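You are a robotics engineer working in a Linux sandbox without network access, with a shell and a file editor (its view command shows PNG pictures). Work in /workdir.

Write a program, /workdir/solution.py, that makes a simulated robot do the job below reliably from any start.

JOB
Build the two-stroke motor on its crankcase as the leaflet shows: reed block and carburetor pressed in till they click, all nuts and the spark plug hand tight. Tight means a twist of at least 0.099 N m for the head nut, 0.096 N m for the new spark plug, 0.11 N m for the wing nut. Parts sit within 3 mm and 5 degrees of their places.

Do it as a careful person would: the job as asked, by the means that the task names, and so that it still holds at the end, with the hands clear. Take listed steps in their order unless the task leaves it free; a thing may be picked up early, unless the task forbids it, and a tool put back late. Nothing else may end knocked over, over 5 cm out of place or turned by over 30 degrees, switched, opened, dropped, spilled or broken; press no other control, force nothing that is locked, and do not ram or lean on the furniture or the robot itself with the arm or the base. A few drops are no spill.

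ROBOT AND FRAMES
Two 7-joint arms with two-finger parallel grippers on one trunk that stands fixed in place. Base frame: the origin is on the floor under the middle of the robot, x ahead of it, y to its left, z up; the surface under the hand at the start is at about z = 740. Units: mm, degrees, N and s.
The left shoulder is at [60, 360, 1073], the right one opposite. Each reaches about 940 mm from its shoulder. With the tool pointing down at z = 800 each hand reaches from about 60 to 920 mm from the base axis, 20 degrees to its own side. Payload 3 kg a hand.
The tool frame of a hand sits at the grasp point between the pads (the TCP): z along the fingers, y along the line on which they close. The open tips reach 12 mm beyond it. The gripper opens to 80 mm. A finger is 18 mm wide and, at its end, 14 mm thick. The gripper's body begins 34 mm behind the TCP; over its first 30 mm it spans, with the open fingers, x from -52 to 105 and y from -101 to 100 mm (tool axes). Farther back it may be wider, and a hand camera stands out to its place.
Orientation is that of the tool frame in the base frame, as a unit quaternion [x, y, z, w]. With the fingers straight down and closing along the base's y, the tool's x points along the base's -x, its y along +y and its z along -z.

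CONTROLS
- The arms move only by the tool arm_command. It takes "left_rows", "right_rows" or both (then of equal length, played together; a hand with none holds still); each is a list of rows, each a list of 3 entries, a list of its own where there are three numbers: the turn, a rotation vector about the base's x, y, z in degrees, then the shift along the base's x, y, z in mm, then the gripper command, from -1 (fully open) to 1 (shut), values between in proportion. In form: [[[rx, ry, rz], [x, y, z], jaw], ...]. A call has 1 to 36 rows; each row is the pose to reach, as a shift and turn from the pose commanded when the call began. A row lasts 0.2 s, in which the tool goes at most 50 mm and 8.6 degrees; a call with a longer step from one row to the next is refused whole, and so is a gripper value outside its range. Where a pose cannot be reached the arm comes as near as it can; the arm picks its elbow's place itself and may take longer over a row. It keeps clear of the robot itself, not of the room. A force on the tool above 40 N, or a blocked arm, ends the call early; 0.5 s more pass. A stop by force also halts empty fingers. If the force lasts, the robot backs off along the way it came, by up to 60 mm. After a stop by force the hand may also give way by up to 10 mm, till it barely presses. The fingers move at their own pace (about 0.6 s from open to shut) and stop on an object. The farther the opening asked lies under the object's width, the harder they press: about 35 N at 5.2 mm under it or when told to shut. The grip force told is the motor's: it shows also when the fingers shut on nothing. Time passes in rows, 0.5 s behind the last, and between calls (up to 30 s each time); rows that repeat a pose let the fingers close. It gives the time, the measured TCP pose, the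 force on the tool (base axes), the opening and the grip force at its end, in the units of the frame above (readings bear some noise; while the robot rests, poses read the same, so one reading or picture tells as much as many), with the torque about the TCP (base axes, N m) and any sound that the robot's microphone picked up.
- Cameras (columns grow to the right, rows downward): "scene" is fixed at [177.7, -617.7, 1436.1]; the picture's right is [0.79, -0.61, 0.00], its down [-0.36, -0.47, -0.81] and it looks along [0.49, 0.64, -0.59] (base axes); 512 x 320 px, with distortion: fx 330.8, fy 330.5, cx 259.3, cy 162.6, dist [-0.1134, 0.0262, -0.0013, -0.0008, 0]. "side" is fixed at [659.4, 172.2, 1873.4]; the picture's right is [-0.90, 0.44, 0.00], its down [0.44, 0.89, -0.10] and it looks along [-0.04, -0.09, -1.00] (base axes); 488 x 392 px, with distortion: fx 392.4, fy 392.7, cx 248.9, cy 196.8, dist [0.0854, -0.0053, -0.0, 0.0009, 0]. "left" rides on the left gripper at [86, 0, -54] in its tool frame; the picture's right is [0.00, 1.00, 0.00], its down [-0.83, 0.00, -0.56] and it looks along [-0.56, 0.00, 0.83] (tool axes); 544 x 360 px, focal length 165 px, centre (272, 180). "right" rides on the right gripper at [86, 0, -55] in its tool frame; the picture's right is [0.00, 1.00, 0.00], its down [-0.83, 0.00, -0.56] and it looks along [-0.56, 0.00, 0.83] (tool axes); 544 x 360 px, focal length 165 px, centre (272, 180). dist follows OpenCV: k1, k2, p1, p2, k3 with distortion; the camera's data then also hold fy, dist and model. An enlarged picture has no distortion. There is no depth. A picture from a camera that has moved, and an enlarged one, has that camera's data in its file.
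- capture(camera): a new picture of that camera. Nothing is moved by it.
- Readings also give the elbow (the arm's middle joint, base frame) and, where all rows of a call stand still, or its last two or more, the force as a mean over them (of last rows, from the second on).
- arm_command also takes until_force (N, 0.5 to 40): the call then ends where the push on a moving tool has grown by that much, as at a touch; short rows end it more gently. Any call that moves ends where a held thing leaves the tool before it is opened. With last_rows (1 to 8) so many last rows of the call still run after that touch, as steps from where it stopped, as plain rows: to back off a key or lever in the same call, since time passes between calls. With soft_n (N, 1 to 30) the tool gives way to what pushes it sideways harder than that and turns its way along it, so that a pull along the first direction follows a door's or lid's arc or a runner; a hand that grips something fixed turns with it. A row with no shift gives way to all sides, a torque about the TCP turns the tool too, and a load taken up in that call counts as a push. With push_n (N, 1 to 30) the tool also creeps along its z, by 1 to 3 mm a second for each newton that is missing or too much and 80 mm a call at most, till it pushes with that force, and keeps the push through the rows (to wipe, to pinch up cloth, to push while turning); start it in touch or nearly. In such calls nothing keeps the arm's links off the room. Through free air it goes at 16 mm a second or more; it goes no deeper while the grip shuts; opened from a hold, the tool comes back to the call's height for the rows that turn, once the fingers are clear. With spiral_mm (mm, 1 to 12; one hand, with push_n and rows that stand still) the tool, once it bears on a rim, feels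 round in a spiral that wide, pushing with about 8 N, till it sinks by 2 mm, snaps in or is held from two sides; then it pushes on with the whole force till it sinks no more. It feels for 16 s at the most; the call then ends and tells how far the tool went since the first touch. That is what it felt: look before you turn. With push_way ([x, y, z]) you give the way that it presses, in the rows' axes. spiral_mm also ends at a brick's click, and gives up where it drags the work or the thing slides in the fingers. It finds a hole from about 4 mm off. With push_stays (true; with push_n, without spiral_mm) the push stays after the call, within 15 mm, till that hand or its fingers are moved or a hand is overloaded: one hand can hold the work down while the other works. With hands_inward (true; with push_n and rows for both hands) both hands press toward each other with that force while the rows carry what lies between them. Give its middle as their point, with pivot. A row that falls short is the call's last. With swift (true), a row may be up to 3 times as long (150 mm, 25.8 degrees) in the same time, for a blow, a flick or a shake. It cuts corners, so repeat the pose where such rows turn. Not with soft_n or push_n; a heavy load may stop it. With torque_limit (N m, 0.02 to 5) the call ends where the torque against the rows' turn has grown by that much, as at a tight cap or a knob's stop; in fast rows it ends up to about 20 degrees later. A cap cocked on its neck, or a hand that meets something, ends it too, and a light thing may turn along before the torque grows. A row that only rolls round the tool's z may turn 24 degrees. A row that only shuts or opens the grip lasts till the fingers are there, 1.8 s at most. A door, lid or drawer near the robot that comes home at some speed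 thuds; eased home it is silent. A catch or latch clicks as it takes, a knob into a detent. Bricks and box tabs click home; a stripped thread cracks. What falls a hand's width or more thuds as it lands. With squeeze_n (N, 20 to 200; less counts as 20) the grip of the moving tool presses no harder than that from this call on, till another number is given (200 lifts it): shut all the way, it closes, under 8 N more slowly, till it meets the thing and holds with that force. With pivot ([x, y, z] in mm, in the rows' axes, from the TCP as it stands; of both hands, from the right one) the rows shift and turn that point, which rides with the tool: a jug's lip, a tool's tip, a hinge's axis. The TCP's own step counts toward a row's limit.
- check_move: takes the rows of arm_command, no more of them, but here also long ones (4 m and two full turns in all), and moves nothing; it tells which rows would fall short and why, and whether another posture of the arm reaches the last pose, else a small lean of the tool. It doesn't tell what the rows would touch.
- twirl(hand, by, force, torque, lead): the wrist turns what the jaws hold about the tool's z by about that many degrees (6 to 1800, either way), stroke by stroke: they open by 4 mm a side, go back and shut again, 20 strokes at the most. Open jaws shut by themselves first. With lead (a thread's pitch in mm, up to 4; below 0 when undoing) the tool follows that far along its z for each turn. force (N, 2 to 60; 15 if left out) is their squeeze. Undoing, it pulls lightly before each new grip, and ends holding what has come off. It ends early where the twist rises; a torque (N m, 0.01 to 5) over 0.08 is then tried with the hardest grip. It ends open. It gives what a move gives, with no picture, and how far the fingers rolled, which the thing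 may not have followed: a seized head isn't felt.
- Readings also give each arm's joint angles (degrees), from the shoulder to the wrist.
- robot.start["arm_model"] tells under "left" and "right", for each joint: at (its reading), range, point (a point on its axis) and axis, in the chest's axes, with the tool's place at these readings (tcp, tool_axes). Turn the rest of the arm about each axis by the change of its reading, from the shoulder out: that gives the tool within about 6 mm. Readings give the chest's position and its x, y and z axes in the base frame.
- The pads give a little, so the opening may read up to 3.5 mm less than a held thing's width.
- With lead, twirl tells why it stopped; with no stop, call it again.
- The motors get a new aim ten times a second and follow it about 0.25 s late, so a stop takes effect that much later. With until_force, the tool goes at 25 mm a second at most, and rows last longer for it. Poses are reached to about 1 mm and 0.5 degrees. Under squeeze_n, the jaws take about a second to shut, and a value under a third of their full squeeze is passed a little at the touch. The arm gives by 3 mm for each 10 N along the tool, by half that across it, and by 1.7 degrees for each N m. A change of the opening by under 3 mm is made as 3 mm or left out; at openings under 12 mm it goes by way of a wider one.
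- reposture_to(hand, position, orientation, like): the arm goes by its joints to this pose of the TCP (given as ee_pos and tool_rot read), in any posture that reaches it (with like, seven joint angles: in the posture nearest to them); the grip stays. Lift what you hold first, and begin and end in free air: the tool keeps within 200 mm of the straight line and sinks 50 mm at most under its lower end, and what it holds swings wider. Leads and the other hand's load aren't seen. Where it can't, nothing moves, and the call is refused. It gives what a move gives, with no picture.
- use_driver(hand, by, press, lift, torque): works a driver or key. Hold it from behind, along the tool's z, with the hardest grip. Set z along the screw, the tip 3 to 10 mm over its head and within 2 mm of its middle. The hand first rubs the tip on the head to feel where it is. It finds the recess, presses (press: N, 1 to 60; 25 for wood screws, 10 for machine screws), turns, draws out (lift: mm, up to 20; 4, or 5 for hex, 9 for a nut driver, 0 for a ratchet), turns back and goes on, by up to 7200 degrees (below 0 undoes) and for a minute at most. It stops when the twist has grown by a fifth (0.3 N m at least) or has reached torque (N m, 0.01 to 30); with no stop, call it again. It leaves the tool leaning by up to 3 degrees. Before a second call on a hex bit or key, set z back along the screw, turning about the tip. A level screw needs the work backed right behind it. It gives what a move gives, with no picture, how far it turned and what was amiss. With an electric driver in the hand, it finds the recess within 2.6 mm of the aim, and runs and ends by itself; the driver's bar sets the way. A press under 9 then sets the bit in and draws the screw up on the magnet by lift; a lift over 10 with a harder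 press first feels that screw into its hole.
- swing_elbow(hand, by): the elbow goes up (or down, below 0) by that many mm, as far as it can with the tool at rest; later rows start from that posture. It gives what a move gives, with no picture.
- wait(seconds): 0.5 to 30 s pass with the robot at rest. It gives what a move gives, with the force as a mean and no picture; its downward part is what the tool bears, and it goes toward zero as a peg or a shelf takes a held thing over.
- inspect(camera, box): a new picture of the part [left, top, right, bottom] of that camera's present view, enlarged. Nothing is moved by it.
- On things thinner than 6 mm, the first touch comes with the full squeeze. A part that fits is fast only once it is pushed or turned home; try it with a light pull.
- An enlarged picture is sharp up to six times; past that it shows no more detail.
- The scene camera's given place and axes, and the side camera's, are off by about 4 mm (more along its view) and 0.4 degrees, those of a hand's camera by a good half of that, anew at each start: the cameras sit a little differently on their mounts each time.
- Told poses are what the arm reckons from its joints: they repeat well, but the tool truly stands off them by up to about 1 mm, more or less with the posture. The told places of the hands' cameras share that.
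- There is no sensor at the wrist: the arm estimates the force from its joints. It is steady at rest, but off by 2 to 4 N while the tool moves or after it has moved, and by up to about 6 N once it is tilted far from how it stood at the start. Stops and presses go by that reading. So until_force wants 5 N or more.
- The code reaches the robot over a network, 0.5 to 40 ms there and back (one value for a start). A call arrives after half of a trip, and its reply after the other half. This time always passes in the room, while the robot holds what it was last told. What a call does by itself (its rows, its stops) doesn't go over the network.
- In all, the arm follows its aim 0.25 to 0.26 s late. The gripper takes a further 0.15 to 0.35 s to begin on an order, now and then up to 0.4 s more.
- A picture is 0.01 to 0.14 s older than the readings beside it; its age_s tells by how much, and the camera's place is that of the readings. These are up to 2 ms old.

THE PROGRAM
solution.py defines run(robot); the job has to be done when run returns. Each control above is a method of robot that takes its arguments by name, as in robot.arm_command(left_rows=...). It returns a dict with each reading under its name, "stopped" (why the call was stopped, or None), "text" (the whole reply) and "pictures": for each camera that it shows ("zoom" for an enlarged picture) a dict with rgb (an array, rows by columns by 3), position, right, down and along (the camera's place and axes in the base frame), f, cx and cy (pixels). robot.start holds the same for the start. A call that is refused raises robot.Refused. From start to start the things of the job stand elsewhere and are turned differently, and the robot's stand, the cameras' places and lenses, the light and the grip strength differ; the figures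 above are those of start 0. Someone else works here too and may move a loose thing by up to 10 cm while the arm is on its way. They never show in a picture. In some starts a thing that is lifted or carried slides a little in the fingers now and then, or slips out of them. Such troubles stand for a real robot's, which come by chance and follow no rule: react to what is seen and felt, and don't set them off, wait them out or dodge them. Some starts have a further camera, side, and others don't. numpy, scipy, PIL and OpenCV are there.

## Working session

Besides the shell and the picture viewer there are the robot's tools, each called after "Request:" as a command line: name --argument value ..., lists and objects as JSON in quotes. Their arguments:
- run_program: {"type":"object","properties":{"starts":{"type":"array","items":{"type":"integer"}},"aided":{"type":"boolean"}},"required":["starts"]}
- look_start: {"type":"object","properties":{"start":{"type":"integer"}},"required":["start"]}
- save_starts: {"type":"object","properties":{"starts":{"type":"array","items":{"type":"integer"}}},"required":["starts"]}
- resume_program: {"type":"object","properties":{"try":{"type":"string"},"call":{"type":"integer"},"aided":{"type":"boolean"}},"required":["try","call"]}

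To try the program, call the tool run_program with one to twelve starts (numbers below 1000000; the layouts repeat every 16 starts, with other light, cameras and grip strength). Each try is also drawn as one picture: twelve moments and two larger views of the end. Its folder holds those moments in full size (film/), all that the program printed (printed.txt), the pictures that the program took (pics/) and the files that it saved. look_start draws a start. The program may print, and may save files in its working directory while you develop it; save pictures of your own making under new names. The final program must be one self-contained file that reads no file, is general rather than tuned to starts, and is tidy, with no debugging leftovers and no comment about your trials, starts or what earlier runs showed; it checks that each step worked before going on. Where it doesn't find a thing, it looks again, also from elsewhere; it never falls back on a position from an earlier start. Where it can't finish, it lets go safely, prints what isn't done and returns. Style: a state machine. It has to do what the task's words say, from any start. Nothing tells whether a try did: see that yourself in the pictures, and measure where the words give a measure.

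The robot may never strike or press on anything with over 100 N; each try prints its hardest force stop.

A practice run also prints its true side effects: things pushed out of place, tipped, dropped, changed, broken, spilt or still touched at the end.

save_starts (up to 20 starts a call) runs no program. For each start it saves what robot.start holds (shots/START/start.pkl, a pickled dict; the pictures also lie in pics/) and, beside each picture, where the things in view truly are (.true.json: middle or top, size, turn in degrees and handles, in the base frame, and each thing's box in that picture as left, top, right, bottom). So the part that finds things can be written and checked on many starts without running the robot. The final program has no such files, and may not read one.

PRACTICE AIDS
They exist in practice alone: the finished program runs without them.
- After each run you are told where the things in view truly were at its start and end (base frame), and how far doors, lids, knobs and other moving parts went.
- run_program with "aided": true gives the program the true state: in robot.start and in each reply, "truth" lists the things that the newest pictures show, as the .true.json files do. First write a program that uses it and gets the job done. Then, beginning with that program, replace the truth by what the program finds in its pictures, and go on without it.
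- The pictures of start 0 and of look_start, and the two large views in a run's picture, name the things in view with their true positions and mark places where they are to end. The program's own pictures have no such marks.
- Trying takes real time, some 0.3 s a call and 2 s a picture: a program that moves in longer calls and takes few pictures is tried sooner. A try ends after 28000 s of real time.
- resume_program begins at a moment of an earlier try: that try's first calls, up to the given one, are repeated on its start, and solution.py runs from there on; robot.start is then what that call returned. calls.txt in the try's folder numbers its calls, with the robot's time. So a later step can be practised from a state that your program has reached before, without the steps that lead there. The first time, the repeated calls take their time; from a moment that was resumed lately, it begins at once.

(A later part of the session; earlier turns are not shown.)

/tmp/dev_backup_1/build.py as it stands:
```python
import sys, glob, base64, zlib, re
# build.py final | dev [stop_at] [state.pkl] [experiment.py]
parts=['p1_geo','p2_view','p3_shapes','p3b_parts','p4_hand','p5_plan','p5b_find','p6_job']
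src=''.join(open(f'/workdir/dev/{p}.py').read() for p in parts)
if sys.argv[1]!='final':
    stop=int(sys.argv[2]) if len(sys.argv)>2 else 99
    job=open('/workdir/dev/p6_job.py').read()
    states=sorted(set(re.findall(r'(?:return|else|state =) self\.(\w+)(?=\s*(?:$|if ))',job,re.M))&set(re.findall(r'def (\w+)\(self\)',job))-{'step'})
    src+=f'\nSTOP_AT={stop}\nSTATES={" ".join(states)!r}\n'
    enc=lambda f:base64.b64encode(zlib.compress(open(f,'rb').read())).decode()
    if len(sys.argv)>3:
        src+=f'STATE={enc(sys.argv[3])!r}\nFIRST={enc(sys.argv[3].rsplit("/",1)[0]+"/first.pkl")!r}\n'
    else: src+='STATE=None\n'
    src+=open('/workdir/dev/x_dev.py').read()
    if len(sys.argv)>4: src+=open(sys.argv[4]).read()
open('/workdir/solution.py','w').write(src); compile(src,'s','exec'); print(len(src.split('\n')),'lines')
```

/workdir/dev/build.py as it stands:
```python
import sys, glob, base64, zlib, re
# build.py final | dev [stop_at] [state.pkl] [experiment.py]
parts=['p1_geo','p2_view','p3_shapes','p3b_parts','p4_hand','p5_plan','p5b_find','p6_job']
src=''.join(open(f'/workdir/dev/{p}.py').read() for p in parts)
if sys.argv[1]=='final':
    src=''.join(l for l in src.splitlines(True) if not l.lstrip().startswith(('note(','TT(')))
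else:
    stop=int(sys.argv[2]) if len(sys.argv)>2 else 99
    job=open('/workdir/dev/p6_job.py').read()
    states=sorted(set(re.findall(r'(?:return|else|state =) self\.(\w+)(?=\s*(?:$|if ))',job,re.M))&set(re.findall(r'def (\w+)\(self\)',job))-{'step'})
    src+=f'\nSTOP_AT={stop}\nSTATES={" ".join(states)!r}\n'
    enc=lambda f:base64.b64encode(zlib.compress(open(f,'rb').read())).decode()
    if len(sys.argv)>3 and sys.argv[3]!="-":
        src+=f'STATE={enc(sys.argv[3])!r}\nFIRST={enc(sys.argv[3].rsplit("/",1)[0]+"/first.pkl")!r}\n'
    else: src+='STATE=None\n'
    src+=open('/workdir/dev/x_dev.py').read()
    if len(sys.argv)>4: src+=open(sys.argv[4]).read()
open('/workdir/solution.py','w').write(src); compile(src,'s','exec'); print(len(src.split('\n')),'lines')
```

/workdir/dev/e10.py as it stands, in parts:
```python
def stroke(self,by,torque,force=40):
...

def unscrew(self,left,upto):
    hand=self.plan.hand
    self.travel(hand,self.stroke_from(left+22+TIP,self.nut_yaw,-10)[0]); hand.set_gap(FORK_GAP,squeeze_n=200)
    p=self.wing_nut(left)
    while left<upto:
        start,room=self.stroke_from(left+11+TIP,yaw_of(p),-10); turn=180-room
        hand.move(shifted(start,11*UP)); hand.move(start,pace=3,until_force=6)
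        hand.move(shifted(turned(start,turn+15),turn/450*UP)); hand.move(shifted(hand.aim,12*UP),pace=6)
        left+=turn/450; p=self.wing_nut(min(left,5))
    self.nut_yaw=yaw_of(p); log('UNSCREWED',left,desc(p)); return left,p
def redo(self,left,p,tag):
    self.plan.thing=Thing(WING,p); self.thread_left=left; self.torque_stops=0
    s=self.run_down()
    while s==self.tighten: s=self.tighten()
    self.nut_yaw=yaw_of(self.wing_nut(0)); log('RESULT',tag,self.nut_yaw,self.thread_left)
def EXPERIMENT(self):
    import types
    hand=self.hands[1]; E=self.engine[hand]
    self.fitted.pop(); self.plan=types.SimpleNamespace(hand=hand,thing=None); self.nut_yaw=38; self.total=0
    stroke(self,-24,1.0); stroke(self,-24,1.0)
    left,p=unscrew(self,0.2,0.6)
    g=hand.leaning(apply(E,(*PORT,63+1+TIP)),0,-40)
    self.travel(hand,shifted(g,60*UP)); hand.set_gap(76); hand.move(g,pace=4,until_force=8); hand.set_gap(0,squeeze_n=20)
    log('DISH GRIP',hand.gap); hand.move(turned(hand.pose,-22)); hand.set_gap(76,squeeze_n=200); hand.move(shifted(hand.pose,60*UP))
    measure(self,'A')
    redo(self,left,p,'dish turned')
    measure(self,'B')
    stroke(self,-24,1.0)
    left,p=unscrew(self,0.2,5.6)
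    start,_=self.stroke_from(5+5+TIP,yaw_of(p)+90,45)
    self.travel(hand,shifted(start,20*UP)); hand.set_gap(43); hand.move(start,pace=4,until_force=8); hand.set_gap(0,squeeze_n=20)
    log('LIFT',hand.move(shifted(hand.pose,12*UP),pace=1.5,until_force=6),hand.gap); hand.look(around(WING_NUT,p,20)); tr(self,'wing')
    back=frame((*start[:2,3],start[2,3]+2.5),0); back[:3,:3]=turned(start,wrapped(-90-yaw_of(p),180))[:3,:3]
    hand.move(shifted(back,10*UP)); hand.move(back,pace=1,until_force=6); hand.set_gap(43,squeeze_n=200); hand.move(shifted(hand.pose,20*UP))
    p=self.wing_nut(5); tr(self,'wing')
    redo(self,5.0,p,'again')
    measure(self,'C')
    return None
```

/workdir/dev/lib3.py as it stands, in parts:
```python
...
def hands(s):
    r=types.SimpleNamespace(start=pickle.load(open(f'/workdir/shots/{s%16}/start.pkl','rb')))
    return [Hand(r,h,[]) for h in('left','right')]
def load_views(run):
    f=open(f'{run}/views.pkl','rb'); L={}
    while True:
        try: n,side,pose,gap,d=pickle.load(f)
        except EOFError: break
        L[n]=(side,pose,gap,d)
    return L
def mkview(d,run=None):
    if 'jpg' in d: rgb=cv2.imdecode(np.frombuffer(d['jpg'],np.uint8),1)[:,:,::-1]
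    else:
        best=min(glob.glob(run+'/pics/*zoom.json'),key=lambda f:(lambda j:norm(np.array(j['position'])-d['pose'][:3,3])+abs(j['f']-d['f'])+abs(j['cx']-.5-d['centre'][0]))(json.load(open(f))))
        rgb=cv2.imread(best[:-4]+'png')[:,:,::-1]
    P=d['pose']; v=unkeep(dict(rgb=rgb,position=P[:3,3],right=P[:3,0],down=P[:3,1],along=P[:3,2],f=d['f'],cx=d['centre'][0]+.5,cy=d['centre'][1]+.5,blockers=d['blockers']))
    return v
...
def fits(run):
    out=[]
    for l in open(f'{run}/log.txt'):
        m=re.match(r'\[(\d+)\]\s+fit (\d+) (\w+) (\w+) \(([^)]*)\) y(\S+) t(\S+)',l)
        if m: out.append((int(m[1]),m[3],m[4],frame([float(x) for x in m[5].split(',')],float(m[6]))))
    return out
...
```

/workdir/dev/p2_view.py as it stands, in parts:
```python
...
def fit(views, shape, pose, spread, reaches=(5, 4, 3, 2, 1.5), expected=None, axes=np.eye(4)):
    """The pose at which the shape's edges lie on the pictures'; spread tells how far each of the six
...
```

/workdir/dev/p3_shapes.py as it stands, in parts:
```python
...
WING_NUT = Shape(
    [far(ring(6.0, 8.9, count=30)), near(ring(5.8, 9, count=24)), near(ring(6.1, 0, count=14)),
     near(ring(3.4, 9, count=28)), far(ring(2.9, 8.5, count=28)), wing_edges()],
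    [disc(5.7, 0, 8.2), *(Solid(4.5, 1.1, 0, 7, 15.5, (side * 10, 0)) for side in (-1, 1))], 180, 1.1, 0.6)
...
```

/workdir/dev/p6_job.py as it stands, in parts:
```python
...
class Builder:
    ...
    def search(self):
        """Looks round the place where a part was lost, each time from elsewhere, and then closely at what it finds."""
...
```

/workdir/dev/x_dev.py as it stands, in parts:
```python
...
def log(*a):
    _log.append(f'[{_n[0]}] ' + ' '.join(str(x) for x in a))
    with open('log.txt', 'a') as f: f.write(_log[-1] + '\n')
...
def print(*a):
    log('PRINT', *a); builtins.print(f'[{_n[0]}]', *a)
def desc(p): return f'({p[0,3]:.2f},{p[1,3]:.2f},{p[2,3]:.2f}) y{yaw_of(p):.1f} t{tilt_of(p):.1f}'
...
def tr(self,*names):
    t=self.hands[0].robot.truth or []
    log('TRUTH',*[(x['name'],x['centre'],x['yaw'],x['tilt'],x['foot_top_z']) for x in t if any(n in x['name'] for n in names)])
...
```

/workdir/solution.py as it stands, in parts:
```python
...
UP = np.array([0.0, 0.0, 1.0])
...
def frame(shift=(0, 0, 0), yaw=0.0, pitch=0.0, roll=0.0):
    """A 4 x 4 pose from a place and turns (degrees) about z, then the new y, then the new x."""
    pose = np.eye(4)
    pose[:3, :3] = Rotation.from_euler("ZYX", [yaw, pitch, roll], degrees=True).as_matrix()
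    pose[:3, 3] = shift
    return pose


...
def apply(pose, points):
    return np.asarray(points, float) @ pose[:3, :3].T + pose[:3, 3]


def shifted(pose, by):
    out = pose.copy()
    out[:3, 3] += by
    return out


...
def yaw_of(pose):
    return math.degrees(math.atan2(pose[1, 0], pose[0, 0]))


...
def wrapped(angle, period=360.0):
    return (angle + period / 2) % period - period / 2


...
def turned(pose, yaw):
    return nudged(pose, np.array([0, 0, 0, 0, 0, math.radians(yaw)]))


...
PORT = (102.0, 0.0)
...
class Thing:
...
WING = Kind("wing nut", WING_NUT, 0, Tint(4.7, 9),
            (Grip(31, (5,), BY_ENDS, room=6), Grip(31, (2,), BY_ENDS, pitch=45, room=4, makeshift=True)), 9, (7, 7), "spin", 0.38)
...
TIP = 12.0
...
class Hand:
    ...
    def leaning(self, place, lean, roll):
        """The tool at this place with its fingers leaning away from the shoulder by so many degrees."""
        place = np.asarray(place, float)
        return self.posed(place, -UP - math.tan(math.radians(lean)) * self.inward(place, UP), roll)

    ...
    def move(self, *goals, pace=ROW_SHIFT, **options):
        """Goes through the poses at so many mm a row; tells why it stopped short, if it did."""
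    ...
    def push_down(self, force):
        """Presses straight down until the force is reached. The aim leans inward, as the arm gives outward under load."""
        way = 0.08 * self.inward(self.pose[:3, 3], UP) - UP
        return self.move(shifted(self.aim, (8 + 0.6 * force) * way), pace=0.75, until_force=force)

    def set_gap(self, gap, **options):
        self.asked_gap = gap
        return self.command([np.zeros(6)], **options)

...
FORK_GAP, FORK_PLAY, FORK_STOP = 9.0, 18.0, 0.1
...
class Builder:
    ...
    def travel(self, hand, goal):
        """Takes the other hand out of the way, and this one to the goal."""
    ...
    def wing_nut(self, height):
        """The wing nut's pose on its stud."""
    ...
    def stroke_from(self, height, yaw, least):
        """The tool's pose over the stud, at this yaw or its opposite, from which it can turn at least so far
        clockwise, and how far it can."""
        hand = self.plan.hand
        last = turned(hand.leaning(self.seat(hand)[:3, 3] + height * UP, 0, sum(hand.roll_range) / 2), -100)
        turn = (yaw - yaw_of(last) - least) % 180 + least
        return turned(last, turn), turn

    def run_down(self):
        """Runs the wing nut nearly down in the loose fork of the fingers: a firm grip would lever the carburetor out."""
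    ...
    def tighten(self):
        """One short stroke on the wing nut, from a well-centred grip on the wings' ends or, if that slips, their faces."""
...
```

```bash
cd /workdir; python - <<'E'
s=open('dev/e10.py').read()
head=s[:s.index('def unscrew')]
new='''
def unscrew(self,left,upto):
    hand=self.plan.hand
    self.travel(hand,self.stroke_from(left+22+TIP,self.nut_yaw,-10)[0]); hand.set_gap(FORK_GAP,squeeze_n=200)
    p=self.wing_nut(left)
    while left<upto:
        start,room=self.stroke_from(left+11+TIP,yaw_of(p),-10); turn=180-room
        hand.move(shifted(start,11*UP)); hand.move(start,pace=3,until_force=6)
        hand.move(shifted(turned(start,turn+15),turn/450*UP)); hand.move(shifted(hand.aim,12*UP),pace=6)
        q=self.wing_nut(min(left+turn/450,5)); real=turn+wrapped(yaw_of(q)-yaw_of(p)-turn,180); left+=real/450; p=q
    self.nut_yaw=yaw_of(p); log('UNSCREWED',left,desc(p)); return left,p
def redo(self,left,p,tag):
    self.plan.thing=Thing(WING,p); self.thread_left=left; self.torque_stops=0
    s=self.run_down(); self.tighten()
    self.nut_yaw=yaw_of(self.wing_nut(0)); log('RESULT',tag,self.nut_yaw,self.thread_left,'early' if self.torque_stops else 'normal',self.sounds)
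    tr(self,'wing','carb','cover','dish','pleat')
    return self.torque_stops
def redrop(self,p):
    hand=self.plan.hand
    start,_=self.stroke_from(5+5+TIP,yaw_of(p)+90,45)
    self.travel(hand,shifted(start,20*UP)); hand.set_gap(43); hand.move(start,pace=4,until_force=8); hand.set_gap(0,squeeze_n=20)
    log('LIFT',hand.move(shifted(hand.pose,12*UP),pace=1.5,until_force=6),hand.gap)
    back=frame((*start[:2,3],start[2,3]+2.5),0); back[:3,:3]=turned(start,wrapped(-90-yaw_of(p),180))[:3,:3]
    hand.move(shifted(back,10*UP)); hand.move(back,pace=1,until_force=6); hand.set_gap(43,squeeze_n=200); hand.move(shifted(hand.pose,20*UP))
    return self.wing_nut(5)
def EXPERIMENT(self):
    import types
    hand=self.hands[1]; E=self.engine[hand]
    self.fitted.pop(); self.plan=types.SimpleNamespace(hand=hand,thing=None); self.nut_yaw=38; self.total=0
    stroke(self,-24,1.0); stroke(self,-24,1.0)
    left,p=unscrew(self,0.1-self.total/450,5.3)
    p=redrop(self,p)
    if redo(self,5.0,p,'A re-dropped'):
        self.total=0; stroke(self,-24,1.0); stroke(self,-24,1.0)
        left,p=unscrew(self,0.1-self.total/450,1.2)
        top=hand.leaning(apply(E,(*PORT,97+TIP)),0,-40); top[:3,:3]=self.stroke_from(TIP,yaw_of(p),45)[0][:3,:3]
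        self.travel(hand,shifted(top,30*UP)); hand.set_gap(38); hand.move(shifted(top,4*UP),pace=5,until_force=8); hand.push_down(30)
        log('PRESSED',desc(hand.pose)); hand.move(shifted(top,12*UP),pace=3); hand.move(shifted(top,30*UP))
        redo(self,left,p,'B pressed')
    return None
'''
open('dev/e11.py','w').write(head+new)
E
python dev/build.py dev 99 runs/058_start203/state_647.pkl dev/e11.py; tail -30 solution.py | head -20; sed -n 1,80p dev/x_dev.py | cut -c1-200
```

```text
2158 lines
    self.nut_yaw=yaw_of(p); log('UNSCREWED',left,desc(p)); return left,p
def redo(self,left,p,tag):
    self.plan.thing=Thing(WING,p); self.thread_left=left; self.torque_stops=0
    s=self.run_down(); self.tighten()
    self.nut_yaw=yaw_of(self.wing_nut(0)); log('RESULT',tag,self.nut_yaw,self.thread_left,'early' if self.torque_stops else 'normal',self.sounds)
    tr(self,'wing','carb','cover','dish','pleat')
    return self.torque_stops
def redrop(self,p):
    hand=self.plan.hand
    start,_=self.stroke_from(5+5+TIP,yaw_of(p)+90,45)
    self.travel(hand,shifted(start,20*UP)); hand.set_gap(43); hand.move(start,pace=4,until_force=8); hand.set_gap(0,squeeze_n=20)
    log('LIFT',hand.move(shifted(hand.pose,12*UP),pace=1.5,until_force=6),hand.gap)
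    back=frame((*start[:2,3],start[2,3]+2.5),0); back[:3,:3]=turned(start,wrapped(-90-yaw_of(p),180))[:3,:3]
    hand.move(shifted(back,10*UP)); hand.move(back,pace=1,until_force=6); hand.set_gap(43,squeeze_n=200); hand.move(shifted(hand.pose,20*UP))
    return self.wing_nut(5)
def EXPERIMENT(self):
    import types
    hand=self.hands[1]; E=self.engine[hand]
    self.fitted.pop(); self.plan=types.SimpleNamespace(hand=hand,thing=None); self.nut_yaw=38; self.total=0
    stroke(self,-24,1.0); stroke(self,-24,1.0)


# ================================================================ dev hooks
import pickle, time, sys, base64, zlib, builtins, traceback
np.set_printoptions(precision=2, suppress=True, linewidth=200)
_log = []
_n = [0]
def log(*a):
    _log.append(f'[{_n[0]}] ' + ' '.join(str(x) for x in a))
    with open('log.txt', 'a') as f: f.write(_log[-1] + '\n')
def note(*a): log('  NOTE', *[round(x, 2) if isinstance(x, float) else x for x in a])
def print(*a):
    log('PRINT', *a); builtins.print(f'[{_n[0]}]', *a)
def desc(p): return f'({p[0,3]:.2f},{p[1,3]:.2f},{p[2,3]:.2f}) y{yaw_of(p):.1f} t{tilt_of(p):.1f}'
class Proxy:
    def __init__(s, r): s.r = r; s.start = r.start; s.Refused = r.Refused; s.truth = None
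    def __getattr__(s, name):
        def call(**kw):
            r = getattr(s.r, name)(**kw); _n[0] += 1
            if r.get('truth'): s.truth = r['truth']
            if name == 'inspect' and 'heard' in r['text']: log('    inspect', re.findall('heard:.*', r['text']))
            if name != 'inspect':
                side = 'left' if 'left_rows' in kw or kw.get('hand') == 'left' else 'right'
                opts = {k: v for k, v in kw.items() if not k.endswith('rows') and k != 'hand'}
                extra = [l for l in r['text'].split('\n') if not re.match(r'(left|right)(_| joints allow)|time|chest|stops so far', l)]
                if 'reach' in r['text']: extra.append(str(r[side + '_joint angles']))
                if side + '_ee_pos' in r:
                    log('   ', name[:5], side[0], len(kw.get(side + '_rows', ())), opts or '', r[side + '_ee_pos'], 'F', r[side + '_wrist_force'], 'M', r[side + '_moment'], 'gap', r[side + '_finger_ga
            return r
        return call
SHAPES = {k: v for k, v in list(globals().items()) if isinstance(v, Shape)}
KINDS = {k.name: k for k, _ in STEPS} | {f'F{i}': k for i, k in enumerate(FALLEN)}
SHAPES |= {f'F{i}': k.shape for i, k in enumerate(FALLEN)}
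def kname(k): return next(n for n, v in KINDS.items() if v is k)
def sname(shape): return next((k for k, v in SHAPES.items() if v is shape), '?')
def keep(v): return dict(rgb=v.rgb.astype(np.uint8), pose=v.pose, f=v.focal, centre=v.centre, blockers=[(s.half, s.corner, s.pose) for s in v.blockers])
_fit = fit
_k = [0]
def show(views, shape, pose, out, who):
    cl = [round(clarity(v, shape, out) or 0, 2) for v in views]
    _k[0] += 1
    log('  fit', _k[0], who, sname(shape), desc(out), 'moved', np.r_[(out - pose)[:3, 3], turn_between(pose, out)], cl)
    v = views[-1]
    if v.size[0] <= 1100:
        im = np.ascontiguousarray(v.rgb[:, :, ::-1].astype(np.uint8))
        e, _ = v.seen(shape, out)
        for q in v.outline(e)[1]: cv2.circle(im, tuple(np.round(q * 16).astype(int)), 14, (0, 255, 0), -1, cv2.LINE_AA, 4)
        cv2.imwrite(f'f{_k[0]:03d}_{_n[0]}_{who[:6]}.jpg', im)
def fit(views, shape, pose, spread, *a, **kw):
    out = _fit(views, shape, pose, spread, *a, **kw)
    who = sys._getframe(1).f_code.co_name
    if who not in ('sightings', 'stray_poses', '<listcomp>', 'track', '<genexpr>'): show(views, shape, pose, out, who)
    return out
_track = track
def track(view, shape, poses, *a, **kw):
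    out = _track(view, shape, poses, *a, **kw)
    show([view], shape, poses[0], out[0], sys._getframe(1).f_code.co_name)
    return out
QUIET = False
_look = Hand.look
def look(self, *a, **kw):
    v = _look(self, *a, **kw)
    with open('views.pkl', 'ab') as f:
        d = keep(v); d['jpg'] = cv2.imencode('.jpg', d.pop('rgb')[:, :, ::-1], [1, 97, cv2.IMWRITE_JPEG_SAMPLING_FACTOR, cv2.IMWRITE_JPEG_SAMPLING_FACTOR_444])[1].tobytes(); pickle.dump((_n[0], self.s
    return v
Hand.look = look
def dump(b):
    th = lambda L: [(kname(t.kind), t.pose) for t in L]
    d = dict(n=_n[0], engine=[b.engine[h] for h in b.hands], fixtures={sname(s): p for s, p in b.fixtures.items()}, loose=th(b.loose), fitted=th(b.fitted), surveys=b.surveys, sounds=b.sounds,
             hands=[(h.correction, h.asked_gap, h.offset, h.mount) for h in b.hands])
    pickle.dump(d, open(f'state_{_n[0]}.pkl', 'wb'))
def restore(robot, d):
    first = pickle.loads(zlib.decompress(base64.b64decode(FIRST)))
    for s in ('left', 'right'): first['pictures'][s]['rgb'] = np.zeros((360, 544, 3), np.uint8)
    now = robot.start; robot.start = first
    b = Builder(robot); _n[0] = d['n']
    now = robot.r.wait(seconds=0.5); _n[0] += 1
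    for h, e, c in zip(b.hands, d['engine'], d['hands']): h.reading = now; h.aim = h.pose; h.correction, h.asked_gap, h.offset, h.mount = c; b.engine[h] = e
    b.fixtures = {SHAPES[k]: p for k, p in d['fixtures'].items()}
    b.loose = [Thing(KINDS[k], p) for k, p in d['loose']]; b.fitted = [Thing(KINDS[k], p) for k, p in d['fitted']]; b.surveys = d['surveys']
```

Request:
resume_program --try "058_start203" --call 647 --aided true

```text
start 203: the program ran to its end; ended at 2230 s after 257 calls; force stops 0; side effects: none; picture: runs/062_start203/film.png
truly, at the start (base frame, mm): base gasket middle [687.0, 360.0, 761.0], turned -76.0 degrees; finned cylinder middle [859.0, 227.0, 766.0], turned -85.0 degrees; head gasket middle [716.0, 244.0, 761.0], turned -76.0 degrees; cylinder head middle [848.0, 410.0, 754.0], turned -58.0 degrees; head washer middle [613.0, 357.0, 760.0], turned -76.0 degrees; head washer middle [625.0, 309.0, 760.0], turned -76.0 degrees; head washer middle [638.0, 260.0, 760.0], turned -76.0 degrees; head washer middle [650.0, 212.0, 760.0], turned -76.0 degrees; filter dish middle [743.0, -148.0, 745.0], turned -61.0 degrees; pleated filter middle [744.0, -230.0, 754.0], turned -92.0 degrees; filter cover middle [746.0, -328.0, 745.0], turned -89.0 degrees; head nut middle [574.0, -71.0, 746.0], turned -59.0 degrees; head nut middle [656.0, -172.0, 746.0], turned -62.0 degrees; head nut middle [690.0, -231.0, 746.0], turned -82.0 degrees; head nut middle [588.0, -231.0, 746.0], turned -53.0 degrees; new spark plug middle [896.0, -179.0, 789.0], turned -113.0 degrees
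truly, at the end (base frame, mm): finned cylinder middle [735.0, 88.0, 848.0], turned -90.0 degrees; head gasket middle [735.0, 80.0, 874.0], turned -90.0 degrees; cylinder head middle [735.0, 80.0, 889.0], turned -90.0 degrees; head washer middle [715.0, 53.0, 901.0], turned 14.0 degrees; filter dish middle [734.0, -22.0, 889.0], turned -75.0 degrees; pleated filter middle [735.0, -22.0, 900.0], turned -75.0 degrees; filter cover middle [735.0, -22.0, 912.0], turned 32.0 degrees; head nut middle [755.0, 53.0, 909.0], turned -40.0 degrees; head nut middle [715.0, 107.0, 909.0], turned -28.0 degrees; head nut middle [715.0, 53.0, 909.0], turned -47.0 degrees; head nut middle [755.0, 107.0, 909.0], turned -33.0 degrees; new spark plug middle [735.0, 80.0, 926.0], turned -135.0 degrees; reed block middle [735.0, -22.0, 821.0], turned -88.0 degrees; small carburetor middle [736.0, -36.0, 879.0], turned -86.0 degrees; wing nut middle [735.0, -22.0, 926.0], turned 20.0 degrees; parts block middle [865.0, -250.0, 753.0], turned -111.0 degrees
```

```bash
cd /workdir; grep -E "RESULT|UNSCREWED|STROKE|PRESSED|LIFT|heard|PRINT|twirl|turned by|TRUTH" runs/062_start203/log.txt | cut -c1-420 | head -120
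```

```text
[658]     twirl r 0 {'by': -24, 'force': 40, 'torque': 1.0} [735.2, -21.6, 933.6] F [-0.9, -0.8, -0.3] M [0.06, -0.06, -0.12] gap 45.7 0.1 t 1787.0 q [11, 24, -19] fingers rolled: -24.0 strokes: 1
[661] STROKE -24 1.0 turned -23.9 total -23.9 yaw 63.2 None ['snap', 'snap']
[670]     twirl r 0 {'by': -24, 'force': 40, 'torque': 1.0} [735.5, -21.8, 934.3] F [0.0, -0.8, 0.8] M [0.19, 0.0, 0.0] gap 29.9 35.7 t 1799.3 q [9, 28, -23] fingers rolled: -24.0 strokes: 1 stopped: it has come off its thread and is still held
[673] STROKE -24 1.0 turned -24.2 total -48.1 yaw 87.4 it has come off its thread and ['snap', 'snap']
[772] UNSCREWED 5.548801302390777 (735.21,-21.91,920.85) y-28.9 t0.0
[777] LIFT None 29.9
[791]   NOTE turned by 104.65 lag -3.13
[799]   NOTE turned by 180.14 lag -3.27
[808]   NOTE turned by 180.58 lag -3.85
[816]   NOTE turned by 179.89 lag -3.73
[824]   NOTE turned by 179.28 lag -3.01
[832]   NOTE turned by 180.08 lag -3.09
[840]   NOTE turned by 181.7 lag -4.8
[848]   NOTE turned by 178.38 lag -3.18
[856]   NOTE turned by 179.84 lag -3.02
[864]   NOTE turned by 180.71 lag -3.73
[872]   NOTE turned by 179.72 lag -3.46
[880]   NOTE turned by 171.71 lag 4.84
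[887]   NOTE turned by 130.94 lag -2.63
[901]     twirl r 0 {'by': 24.0, 'force': 40, 'torque': 0.16} [735.1, -22.0, 934.1] F [-1.3, -0.5, 0.8] M [0.0, -0.09, -0.09] gap 45.7 0.1 t 2228.5 q [15, 18, -14] fingers rolled: 24.0 strokes: 1
[902] TRUTH ('filter cover', [735.0, -22.0, 912.0], 32.0, 0, [907.0, 917.0]) ('reed block', [735.0, -22.0, 821.0], -88.0, 0, [800.0, 841.0]) ('small carburetor', [736.0, -36.0, 879.0], -86.0, 0, [831.0, 926.0]) ('wing nut', [735.0, -22.0, 926.0], 20.0, 0, [917.0, 935.0])
[904] RESULT A re-dropped 19.69874168662995 0.04081509500889863 normal ['snap', 'snap']
[904] TRUTH ('filter dish', [734.0, -22.0, 889.0], -75.0, 0, [883.0, 894.0]) ('pleated filter', [735.0, -22.0, 900.0], -75.0, 0, [886.0, 914.0]) ('filter cover', [735.0, -22.0, 912.0], 32.0, 0, [907.0, 917.0]) ('small carburetor', [736.0, -36.0, 879.0], -86.0, 0, [831.0, 926.0]) ('wing nut', [735.0, -22.0, 926.0], 20.0, 0, [917.0, 935.0])
```

```bash
cd /workdir; cat > /tmp/t62.py <<'E'
import glob,re,sys
for r in sorted(glob.glob('runs/0[3-9]*_*')):
    try: L=open(r+'/log.txt').read().split('\n')
    except: continue
    out=[]
    for l in L:
        if 'TRUTH' in l:
            m=re.search(r"\('wing nut', \[(.*?)\], (\S+?),",l)
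            if m: out.append((l.split(']')[0][1:],m.group(1).split(', ')[2],m.group(2)))
    if out: print(r[5:],' '.join('%s:%s/%s'%(a,b[:-2],c[:-2]) for a,b,c in (out if len(out)<12 else out[:6]+out[-6:])))
E
python /tmp/t62.py; ls runs/058_start203 | grep -v jpg; cat runs/058_start203/printed.txt
```

```text
039_start0 523:931/-91 642:926/-177 645:926/-177
040_start0 757:926/157 771:926/169 786:926/-171 798:926/165
041_start0 747:926/152 761:926/153 774:926/165 789:926/177 802:926/-171 825:926/165
042_start0 656:926/104 663:926/104 670:926/104
043_start5 532:931/-90 650:926/-167 687:926/139 692:926/139 702:926/139 714:926/134 3178:926/97 3193:926/98 3204:926/98 3214:926/98 3224:926/98 3227:926/98
051_start6 701:749/-61 702:749/-61 703:749/-61
051_start9 493:749/-82 587:749/-82 588:749/-82 693:749/-82 694:749/-82
055_start117 305:749/-70 545:931/-91 666:926/-169 706:926/116 723:926/109 730:926/109
060_start203 658:926/-141 710:926/-69 768:926/51 786:926/51 840:926/-68 888:926/-126
061_start203 708:927/151 747:926/152 762:926/153 774:926/153 897:931/90 1014:926/9 1027:926/-15 1040:926/-39 1054:926/-63 1069:926/-69 1081:926/-69
062_start203 902:926/20 904:926/20
calls.txt
film
film.png
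first.pkl
log.txt
pics
printed.txt
solution.py
state_112.pkl
state_134.pkl
state_156.pkl
state_176.pkl
state_196.pkl
state_216.pkl
state_240.pkl
state_256.pkl
state_281.pkl
state_297.pkl
state_322.pkl
state_347.pkl
state_381.pkl
state_404.pkl
state_426.pkl
state_43.pkl
state_447.pkl
state_468.pkl
state_489.pkl
state_647.pkl
state_65.pkl
state_88.pkl
views.pkl
[649] The motor is built.
```

```bash
cd /workdir; cat dev/lib3.py | head -70; grep -n "def fit" -A42 dev/p2_view.py | head -80
```

```text
import sys, types
sys.path.insert(0,'/workdir/dev')
exec(open('/workdir/dev/lib2.py').read())
for f in ('p3b_parts','p5_plan','p5b_find'): exec(open(f'/workdir/dev/{f}.py').read())
def hands(s):
    r=types.SimpleNamespace(start=pickle.load(open(f'/workdir/shots/{s%16}/start.pkl','rb')))
    return [Hand(r,h,[]) for h in('left','right')]
def load_views(run):
    f=open(f'{run}/views.pkl','rb'); L={}
    while True:
        try: n,side,pose,gap,d=pickle.load(f)
        except EOFError: break
        L[n]=(side,pose,gap,d)
    return L
def mkview(d,run=None):
    if 'jpg' in d: rgb=cv2.imdecode(np.frombuffer(d['jpg'],np.uint8),1)[:,:,::-1]
    else:
        best=min(glob.glob(run+'/pics/*zoom.json'),key=lambda f:(lambda j:norm(np.array(j['position'])-d['pose'][:3,3])+abs(j['f']-d['f'])+abs(j['cx']-.5-d['centre'][0]))(json.load(open(f))))
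        rgb=cv2.imread(best[:-4]+'png')[:,:,::-1]
    P=d['pose']; v=unkeep(dict(rgb=rgb,position=P[:3,3],right=P[:3,0],down=P[:3,1],along=P[:3,2],f=d['f'],cx=d['centre'][0]+.5,cy=d['centre'][1]+.5,blockers=d['blockers']))
    return v
import re
def fits(run):
    out=[]
    for l in open(f'{run}/log.txt'):
        m=re.match(r'\[(\d+)\]\s+fit (\d+) (\w+) (\w+) \(([^)]*)\) y(\S+) t(\S+)',l)
        if m: out.append((int(m[1]),m[3],m[4],frame([float(x) for x in m[5].split(',')],float(m[6]))))
    return out
def overlay(v,S,p,sc=1.0,col=(0,255,0),flip=True):
    im=np.ascontiguousarray(v.rgb[:,:,::-1].astype(np.uint8)); im=cv2.resize(im,None,fx=sc,fy=sc,interpolation=cv2.INTER_CUBIC)
    e,_=v.seen(S,p)
    for q in v.outline(e)[1]: cv2.circle(im,tuple(np.round(((q+.5)*sc-.5)*16).astype(int)),18,col,-1,cv2.LINE_AA,4)
    return im[::-1,::-1].copy() if flip else im
def tile(ims,cols,out='/tmp/a.png'):
    h=max(i.shape[0] for i in ims); w=max(i.shape[1] for i in ims)
    ims=[cv2.copyMakeBorder(i,0,h-i.shape[0],0,w-i.shape[1],0) for i in ims]
    while len(ims)%cols: ims.append(np.zeros_like(ims[0]))
    cv2.imwrite(out,np.vstack([np.hstack(ims[i:i+cols]) for i in range(0,len(ims),cols)]))
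def desc(p): return f'({p[0,3]:.2f},{p[1,3]:.2f},{p[2,3]:.2f}) y{yaw_of(p):.1f} t{tilt_of(p):.1f}'
np.set_printoptions(precision=2,suppress=True,linewidth=200)
exec(open('/workdir/dev/p6_job.py').read())
KN={k.name:k for k,_ in STEPS}|{f'F{i}':k for i,k in enumerate(FALLEN)}; SH={k:v for k,v in list(globals().items()) if isinstance(v,Shape)}
def builder(run,n):
    d=pickle.load(open(f'/workdir/runs/{run}/state_{n}.pkl','rb')); first=pickle.load(open(f'/workdir/runs/{run}/first.pkl','rb'))
    for s in ('left', 'right'): first['pictures'][s]['rgb'] = np.zeros((360, 544, 3), np.uint8)
    b=Builder(types.SimpleNamespace(start=first))
    for h,e in zip(b.hands,d['engine']): b.engine[h]=e
    b.fixtures={SH[k]:p for k,p in d['fixtures'].items()}; b.loose=[Thing(KN[k],p) for k,p in d['loose']]; b.fitted=[Thing(KN[k],p) for k,p in d['fitted']]
    return b
212:def fit(views, shape, pose, spread, reaches=(5, 4, 3, 2, 1.5), expected=None, axes=np.eye(4)):
213-    """The pose at which the shape's edges lie on the pictures'; spread tells how far each of the six
214-    coordinates (mm, degrees, along the given axes) may stray from the expected pose."""
215-    expected = pose if expected is None else expected
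216-    basis = np.kron(np.eye(2), axes[:3, :3])
217-    for reach in reaches:
218-        rows, offsets, weights = map(np.concatenate, zip(*(edge_equations(view, shape, pose, reach) for view in views)))
219-        slack = pose_error(pose, expected) @ basis
220-        step = solve_robustly(rows[:, :6] @ basis, offsets, weights, springs(spread), slack, max(reach / 2.5, 0.6))
221-        pose = nudged(pose, basis @ step)
222-    return pose
223-
224-
225-def clarity(view, shape, pose, evenly=False):
226-    """How well one view bears out a fitted pose, up to 1; None where it shows too little of the shape.
227-    Evenly, the edges across the main direction count as much as those along it."""
228-    edges, share = view.seen(shape, pose)
229-    if share < 0.6 * shape.usual_share or len(edges) < 12:
230-        return None
231-    _, pixels, normals = view.outline(edges)
232-    ways = doubled(normals)
233-    fits = np.sum(sample(view.field(1.2), pixels[None])[0] * ways, axis=1)
234-    along = ways @ ways.mean(0) > 0
235-    weights = np.where(along, np.sum(~along) + 1, np.sum(along)) if evenly else None
236-    return float(np.average(fits, weights=weights))
237-
238-
239-def track(view, shape, poses, shifts, step, spread, axes):
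240-    """The shape's pose near the first of the poses, searched for at each of them moved by each of the shifts
241-    (along the axes), and how clearly the view shows it there."""
242-    shape, shifts = shape.as_shown(view, poses[0]), shifts @ axes[:3, :3].T
243-    blur = blur_for(view, poses[0][:3, 3], step)
244-    scores = np.array([match(view, shape, pose, shifts, blur) - 0.003 * norm(turn_between(poses[0], pose)) for pose in poses])
245-    scores -= 0.004 * np.linalg.norm(shifts, axis=1)
246-    starts = [shifted(poses[index], shifts[np.argmax(scores[index])]) for index in np.argsort(-scores.max(1))[:3]]
247-    found = [fit([view], shape, pose, spread, (2.5 * blur, 1.5 * blur, 4, 3, 2), poses[0], axes) for pose in starts + poses[:1]]
248-    return max(((pose, clarity(view, shape, pose) or 0.0) for pose in found),
249-               key=lambda seen: seen[1] - 0.006 * norm((seen[0] - poses[0])[:3, 3]))
250-
251-
252-def calibrate(views, shape, pose):
253-    """The camera's offset on its mount and the shape's pose that make views from all round agree."""
254-    correction, strays = np.eye(4), np.zeros((len(views), 3))
```

```bash
cd /workdir; cat > /tmp/t63.py <<'E'
exec(open('/workdir/dev/lib3.py').read())
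for r in sorted(glob.glob('runs/058_*')+glob.glob('runs/062_*')+glob.glob('runs/055_*')):
    L=open(r+'/log.txt').read()
    if 'RUN_DOWN' not in L: continue
    n0=int(re.search(r'\[(\d+)\] RUN_DOWN',L)[1]); n1=int(re.search(r'\[(\d+)\] TIGHTEN',L)[1]) if 'TIGHTEN' in L else 9999
    V=load_views(r); F=[f for f in fits(r) if f[1]=='wing_nut' and n0<=f[0]<=n1]
    rows=[]
    for k,(n,_,_,p) in enumerate(F[1:-1]):
        v=mkview(V[n][3],r)
        q=fit([v],WING_NUT,p,np.array([1,1,0.1,8,8,10]),(4,3,2,2,1.5))
        top=apply(q,(0,0,9))-p[:3,3]
        rows.append([*(np.degrees(q[:2,2])),*p[:2,3]])
    a=np.array(rows); s=(-1.0)**np.arange(len(a))
    a=a-a.mean(0)*np.array([0,0,1,1])
    print(r[5:],'static tilt',a.mean(0)[:2],'rotating tilt',(s[:,None]*(a-a.mean(0))).mean(0),'sd',a.std(0))
E
timeout 500 python /tmp/t63.py
```

```text
055_start112 static tilt [-0.18  0.69] rotating tilt [0.14 0.28 0.05 0.01] sd [1.21 0.71 0.24 0.31]
055_start116 static tilt [-0.45  0.35] rotating tilt [-0.5  -0.15 -0.02 -0.01] sd [0.91 0.49 0.2  0.16]
055_start117 static tilt [ 1.16 -0.39] rotating tilt [ 0.03 -0.03  0.01  0.04] sd [0.45 0.31 0.14 0.12]
055_start118 static tilt [-0.49  0.16] rotating tilt [ 0.18  0.01 -0.09  0.06] sd [0.71 0.69 0.18 0.18]
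055_start121 static tilt [ 0.73 -0.68] rotating tilt [0.01 0.06 0.05 0.  ] sd [0.86 0.76 0.12 0.09]
055_start124 static tilt [0.38 0.02] rotating tilt [ 0.37 -0.03  0.01 -0.03] sd [1.31 0.74 0.22 0.09]
058_start200 static tilt [0.31 0.47] rotating tilt [ 0.18  0.11 -0.1   0.04] sd [0.71 0.42 0.29 0.12]
058_start201 static tilt [1.04 0.61] rotating tilt [0.15 0.11 0.05 0.02] sd [0.73 1.15 0.23 0.11]
058_start202 static tilt [1.14 0.28] rotating tilt [ 0.08  0.03 -0.01  0.04] sd [0.15 0.26 0.13 0.08]
058_start203 static tilt [ 1.31 -0.23] rotating tilt [-0.15 -0.14  0.   -0.01] sd [0.63 0.47 0.18 0.05]
058_start204 static tilt [1.05 0.11] rotating tilt [-0.11  0.09  0.02  0.05] sd [0.51 0.24 0.16 0.13]
058_start205 static tilt [ 0.51 -0.1 ] rotating tilt [-0.3  -0.11  0.04  0.01] sd [0.68 0.3  0.12 0.09]
058_start206 static tilt [ 1.53 -0.  ] rotating tilt [-0.11 -0.08 -0.05  0.03] sd [0.25 0.28 0.19 0.15]
058_start207 static tilt [ 0.97 -0.32] rotating tilt [-0.2  -0.05 -0.01 -0.04] sd [0.95 0.32 0.19 0.13]
062_start203 static tilt [0.9  0.13] rotating tilt [-0.6   0.23 -0.02  0.02] sd [1.23 1.   0.16 0.21]
```

```bash
cd /workdir; for r in 040_start0 041_start0 042_start0 059_start203 060_start203; do echo == $r; grep -E "twirl|STROKE|RESULT|CURVE|heard" runs/$r/log.txt | sed -E 's/\[[0-9. ,-]+\] F \[[^]]*\]//; s/ q \[[^]]*\]//' | cut -c1-200 | tail -45; done
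```

```text
== 040_start0
[657]     twirl r 0 {'by': 24, 'force': 15, 'torque': 0.16, 'lead': 0.8}  M [-0.15, 0.12, -0.14] gap 47.0 0.0 t 1723.2 fingers rolled: 24.0 strokes: 1
[670]     twirl r 0 {'by': 24, 'force': 15, 'torque': 0.16}  M [0.04, 0.34, -0.06] gap 47.0 0.0 t 1745.0 fingers rolled: 1.0 strokes: 2 stopped: the twist at the wrist rose to the torque asked for
[684]     twirl r 0 {'by': -12, 'force': 15, 'torque': 0.05}  M [-0.05, 0.19, 0.09] gap 47.0 0.0 t 1766.6 fingers rolled: 0.0 strokes: 2 stopped: the twist at the wrist rose to the torque asked for
[696]     twirl r 0 {'by': -12, 'force': 15, 'torque': 0.08}  M [0.15, 0.15, -0.08] gap 47.0 0.1 t 1787.7 fingers rolled: -1.0 strokes: 2 stopped: the twist at the wrist rose to the torque asked for
[716]     twirl r 0 {'by': -12, 'force': 15, 'torque': 0.11}  M [-0.13, -0.08, 0.04] gap 47.0 0.1 t 1814.7 fingers rolled: -1.0 strokes: 2 stopped: the twist at the wrist rose to the torque asked for
[728]     twirl r 0 {'by': -12, 'force': 15, 'torque': 0.14}  M [-0.24, 0.06, 0.07] gap 47.0 0.0 t 1828.3 fingers rolled: -12.0 strokes: 1
[743]     twirl r 0 {'by': -12, 'force': 15, 'torque': 0.18}  M [-0.15, 0.17, -0.13] gap 46.1 0.0 t 1844.4 fingers rolled: -12.0 strokes: 1
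[755]     twirl r 0 {'by': -12, 'force': 15, 'torque': 0.24}  M [-0.06, 0.19, 0.14] gap 47.0 0.1 t 1857.4 fingers rolled: -12.0 strokes: 1
[769]     twirl r 0 {'by': -12, 'force': 15, 'torque': 0.35}  M [-0.01, 0.23, -0.03] gap 47.0 0.0 t 1872.1 fingers rolled: -12.0 strokes: 1
[784]     twirl r 0 {'by': -20, 'force': 15, 'torque': 0.5}  M [-0.1, 0.08, -0.06] gap 47.0 0.2 t 1887.5 fingers rolled: -20.0 strokes: 1
[796]     twirl r 0 {'by': 24, 'force': 15, 'torque': 0.16}  M [-0.14, 0.09, -0.09] gap 47.0 0.0 t 1902.0 fingers rolled: 24.0 strokes: 1
[812]     twirl r 0 {'by': 24, 'force': 15, 'torque': 0.16}  M [0.07, -0.06, 0.0] gap 30.1 17.2 t 1917.7 fingers rolled: 24.0 strokes: 1 stopped: it has come off its thread and is still held
[828]     twirl r 0 {'by': 24, 'force': 15, 'torque': 0.16}  M [0.0, -0.02, -0.18] gap 47.0 0.1 t 1943.3 fingers rolled: 14.0 strokes: 2 stopped: the twist at the wrist rose to the torque asked for
== 041_start0
[691]     arm_c r 2   M [-0.11, 0.16, -0.16] gap 8.0 0.0 t 1759.8 heard: pop stopped in row 2 (right hand): the held thing left the tool; the commanded pose is now the measured one
[733]     arm_c r 2   M [0.1, 0.04, 0.04] gap 8.0 0.1 t 1806.2 heard: pop stopped in row 2 (right hand): the held thing left the tool; the commanded pose is now the measured one
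[745]     twirl r 0 {'by': 24, 'force': 15, 'torque': 0.16}  M [0.05, 0.01, 0.02] gap 47.0 0.1 t 1823.7 heard: snap fingers rolled: 24.0 strokes: 1
[759]     twirl r 0 {'by': -12, 'force': 15, 'torque': 0.05}  M [-0.06, 0.11, 0.07] gap 47.0 0.1 t 1845.4 fingers rolled: -1.0 strokes: 2 stopped: the twist at the wrist rose to the torque asked for
[772]     twirl r 0 {'by': -12, 'force': 15, 'torque': 0.11}  M [-0.21, 0.17, 0.02] gap 46.1 0.0 t 1860.3 fingers rolled: -12.0 strokes: 1
[787]     twirl r 0 {'by': -12, 'force': 15, 'torque': 0.18}  M [-0.13, 0.17, -0.09] gap 46.1 0.1 t 1876.7 fingers rolled: -12.0 strokes: 1
[800]     twirl r 0 {'by': -12, 'force': 15, 'torque': 0.35}  M [-0.14, -0.01, 0.09] gap 30.1 17.5 t 1889.0 heard: pop fingers rolled: -12.0 strokes: 1 stopped: it has come off its thread and is still
[801]     arm_c r 1   M [-0.07, -0.2, 0.07] gap 42.2 0.1 t 1890.1 heard: snap
[823]     twirl r 0 {'by': 24, 'force': 15, 'torque': 0.16}  M [0.02, 0.26, -0.07] gap 47.0 0.0 t 1912.0 fingers rolled: 24.0 strokes: 1
[836]     twirl r 0 {'by': 24, 'force': 15, 'torque': 0.16}  M [-0.07, 0.27, -0.06] gap 47.0 0.0 t 1927.7 fingers rolled: 24.0 strokes: 1
[849]     twirl r 0 {'by': 24, 'force': 15, 'torque': 0.16}  M [-0.25, 0.05, 0.04] gap 47.0 0.0 t 1950.7 fingers rolled: 14.0 strokes: 2 stopped: the twist at the wrist rose to the torque asked for
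[863]     twirl r 0 {'by': 24, 'force': 15, 'torque': 0.16}  M [-0.05, 0.29, -0.14] gap 47.0 0.0 t 1973.0 fingers rolled: 1.0 strokes: 2 stopped: the twist at the wrist rose to the torque asked for
[879]     twirl r 0 {'by': 24, 'force': 15, 'torque': 0.16}  M [-0.04, -0.05, 0.06] gap 46.1 0.0 t 1996.7 fingers rolled: 1.0 strokes: 2 stopped: the twist at the wrist rose to the torque asked for
== 042_start0
[653]     arm_c l 31 {'until_force': 25}  M [0.06, -0.03, -0.13] gap 37.8 1.1 t 2020.2 heard: pop stopped in row 28 (left hand): the force on the tool changed by as much as was asked; the commanded po
[654]     arm_c l 4   M [0.15, -0.11, -0.15] gap 37.8 0.0 t 2021.6 heard: snap
== 059_start203
[660]     twirl r 0 {'by': -24, 'force': 40, 'torque': 1.0}  M [0.06, 0.04, -0.08] gap 45.7 0.0 t 1788.2 fingers rolled: -24.0 strokes: 1
[663] STROKE -24 1.0 turned -23.9 total -23.9 yaw 63.3 None ['snap', 'snap']
[682]     twirl r 0 {'by': -24, 'force': 40, 'torque': 1.0}  M [-0.05, 0.04, -0.07] gap 45.7 0.1 t 1808.5 fingers rolled: -24.0 strokes: 1
[685] STROKE -24 1.0 turned -24.2 total -48.1 yaw 87.4 None ['snap', 'snap']
[695]     twirl r 0 {'by': -24, 'force': 40, 'torque': 1.0}  M [0.1, 0.04, -0.06] gap 45.7 0.0 t 1822.4 fingers rolled: -24.0 strokes: 1
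[698] STROKE -24 1.0 turned -29.1 total -77.3 yaw -68.4 None ['snap', 'snap']
[709]     twirl r 0 {'by': -24, 'force': 40, 'torque': 1.0}  M [-0.05, 0.11, 0.02] gap 44.6 0.0 t 1841.4 fingers rolled: -24.0 strokes: 1
[712] STROKE -24 1.0 turned -23.8 total -101.1 yaw -44.7 None ['snap', 'snap']
[722]     twirl r 0 {'by': 24, 'force': 40, 'torque': 0.03}  M [0.1, 0.15, -0.04] gap 45.7 0.0 t 1864.1 fingers rolled: 16.0 strokes: 2 stopped: the twist at the wrist rose to the torque asked for
[725] STROKE 24 0.03 turned 16.4 total -84.7 yaw -61.3 the twist at the wrist rose to ['snap', 'snap']
[735]     twirl r 0 {'by': 24, 'force': 40, 'torque': 0.06}  M [0.08, 0.12, -0.18] gap 45.7 0.1 t 1878.9 fingers rolled: 24.0 strokes: 1
[738] STROKE 24 0.06 turned 23.6 total -61.1 yaw -84.9 None ['snap', 'snap']
[750]     twirl r 0 {'by': 24, 'force': 40, 'torque': 0.06}  M [-0.01, 0.07, -0.05] gap 45.7 0.0 t 1905.4 fingers rolled: 2.0 strokes: 2 stopped: the twist at the wrist rose to the torque asked for
[753] STROKE 24 0.06 turned 10.4 total -50.7 yaw 84.8 the twist at the wrist rose to ['snap', 'snap']
[763]     twirl r 0 {'by': 24, 'force': 40, 'torque': 0.11}  M [-0.02, 0.11, -0.01] gap 45.7 0.1 t 1927.4 fingers rolled: 14.0 strokes: 2 stopped: the twist at the wrist rose to the torque asked for
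[766] STROKE 24 0.11 turned 18.3 total -32.4 yaw 66.5 the twist at the wrist rose to ['snap', 'snap']
[776]     twirl r 0 {'by': 24, 'force': 40, 'torque': 0.16}  M [0.09, 0.09, -0.08] gap 29.5 35.7 t 1946.4 fingers rolled: 1.0 strokes: 2 stopped: it has come off its thread and is still held
[779] STROKE 24 0.16 turned 9.7 total -22.7 yaw 56.7 it has come off its thread and ['snap', 'snap']
[789]     twirl r 0 {'by': 24, 'force': 40, 'torque': 0.16}  M [0.04, 0.16, -0.17] gap 45.7 0.0 t 1967.1 fingers rolled: 1.0 strokes: 2 stopped: the twist at the wrist rose to the torque asked for
[792] STROKE 24 0.16 turned 4.4 total -18.2 yaw 52.3 the twist at the wrist rose to ['snap', 'snap']
[803]     twirl r 0 {'by': 24, 'force': 40, 'torque': 0.21}  M [0.04, 0.08, -0.04] gap 45.7 0.0 t 1989.0 fingers rolled: 1.0 strokes: 2 stopped: the twist at the wrist rose to the torque asked for
[806] STROKE 24 0.21 turned 9.4 total -8.8 yaw 42.9 the twist at the wrist rose to ['snap', 'snap']
[817]     twirl r 0 {'by': 24, 'force': 40, 'torque': 0.26}  M [0.13, 0.09, -0.08] gap 45.7 0.0 t 2010.9 fingers rolled: 1.0 strokes: 2 stopped: the twist at the wrist rose to the torque asked for
[820] STROKE 24 0.26 turned 5.4 total -3.4 yaw 37.6 the twist at the wrist rose to ['snap', 'snap']
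== 060_start203
[667]     twirl r 0 {'by': -24, 'force': 40, 'torque': 1.0}  M [0.1, 0.13, -0.14] gap 45.7 0.0 t 1795.1 fingers rolled: -24.0 strokes: 1
[670] STROKE -24 1.0 turned -23.7 total -23.7 yaw 63.0 None ['snap', 'snap']
[679]     twirl r 0 {'by': -24, 'force': 40, 'torque': 1.0}  M [0.01, 0.14, -0.02] gap 45.7 0.1 t 1808.6 fingers rolled: -24.0 strokes: 1
[682] STROKE -24 1.0 turned -24.6 total -48.3 yaw 87.7 None ['snap', 'snap']
[691]     twirl r 0 {'by': -24, 'force': 40, 'torque': 1.0}  M [-0.03, 0.17, -0.03] gap 45.7 0.1 t 1822.2 fingers rolled: -24.0 strokes: 1
[694] STROKE -24 1.0 turned -23.8 total -72.1 yaw -68.4 None ['snap', 'snap']
[719]     twirl r 0 {'by': -40, 'force': 40, 'torque': 1.0}  M [0.22, 0.24, -0.06] gap 45.0 0.1 t 1849.7 fingers rolled: -40.0 strokes: 1
[722] STROKE -40 1.0 turned -23.4 total -95.6 yaw -28.6 None ['snap', 'snap']
[737]     twirl r 0 {'by': -40, 'force': 40, 'torque': 1.0}  M [-0.07, 0.2, -0.1] gap 45.7 0.1 t 1868.3 fingers rolled: -40.0 strokes: 1
[740] STROKE -40 1.0 turned -40.1 total -135.7 yaw 11.5 None ['snap', 'snap']
[750]     twirl r 0 {'by': -40, 'force': 40, 'torque': 1.0}  M [0.19, 0.08, -0.09] gap 45.7 0.1 t 1883.0 fingers rolled: -40.0 strokes: 1
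[753] STROKE -40 1.0 turned -42.5 total -178.2 yaw 51.5 None ['snap', 'snap']
[799]     twirl r 0 {'by': 40, 'force': 40, 'torque': 0.16}  M [0.02, 0.02, -0.04] gap 45.7 0.1 t 1929.1 fingers rolled: 40.0 strokes: 1
[802] STROKE 40 0.16 turned 39.6 total -138.6 yaw 11.8 None ['snap', 'snap']
[811]     twirl r 0 {'by': 40, 'force': 40, 'torque': 0.16}  M [0.23, 0.18, -0.04] gap 45.7 0.1 t 1943.0 fingers rolled: 40.0 strokes: 1
[814] STROKE 40 0.16 turned 39.8 total -98.8 yaw -28.1 None ['snap', 'snap']
[823]     twirl r 0 {'by': 40, 'force': 40, 'torque': 0.16}  M [0.01, 0.25, -0.05] gap 45.7 0.0 t 1957.1 fingers rolled: 40.0 strokes: 1
[826] STROKE 40 0.16 turned 40.0 total -58.8 yaw -68.1 None ['snap', 'snap']
[850]     twirl r 0 {'by': 24, 'force': 40, 'torque': 0.16}  M [0.06, -0.04, -0.01] gap 45.0 0.0 t 1980.2 fingers rolled: 24.0 strokes: 1
[853] STROKE 24 0.16 turned 40.2 total -18.6 yaw 87.9 None ['snap', 'snap']
[862]     twirl r 0 {'by': 24, 'force': 40, 'torque': 0.16}  M [0.09, 0.17, -0.04] gap 45.7 0.1 t 1998.6 fingers rolled: 24.0 strokes: 1
[865] STROKE 24 0.16 turned 24.0 total 5.4 yaw 64.0 None ['snap', 'snap']
[874]     twirl r 0 {'by': 24, 'force': 40, 'torque': 0.16}  M [-0.02, 0.12, -0.11] gap 45.7 0.1 t 2019.8 fingers rolled: 2.0 strokes: 2 stopped: the twist at the wrist rose to the torque asked for
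[877] STROKE 24 0.16 turned 10.0 total 15.4 yaw 54.0 the twist at the wrist rose to ['snap', 'snap']
```

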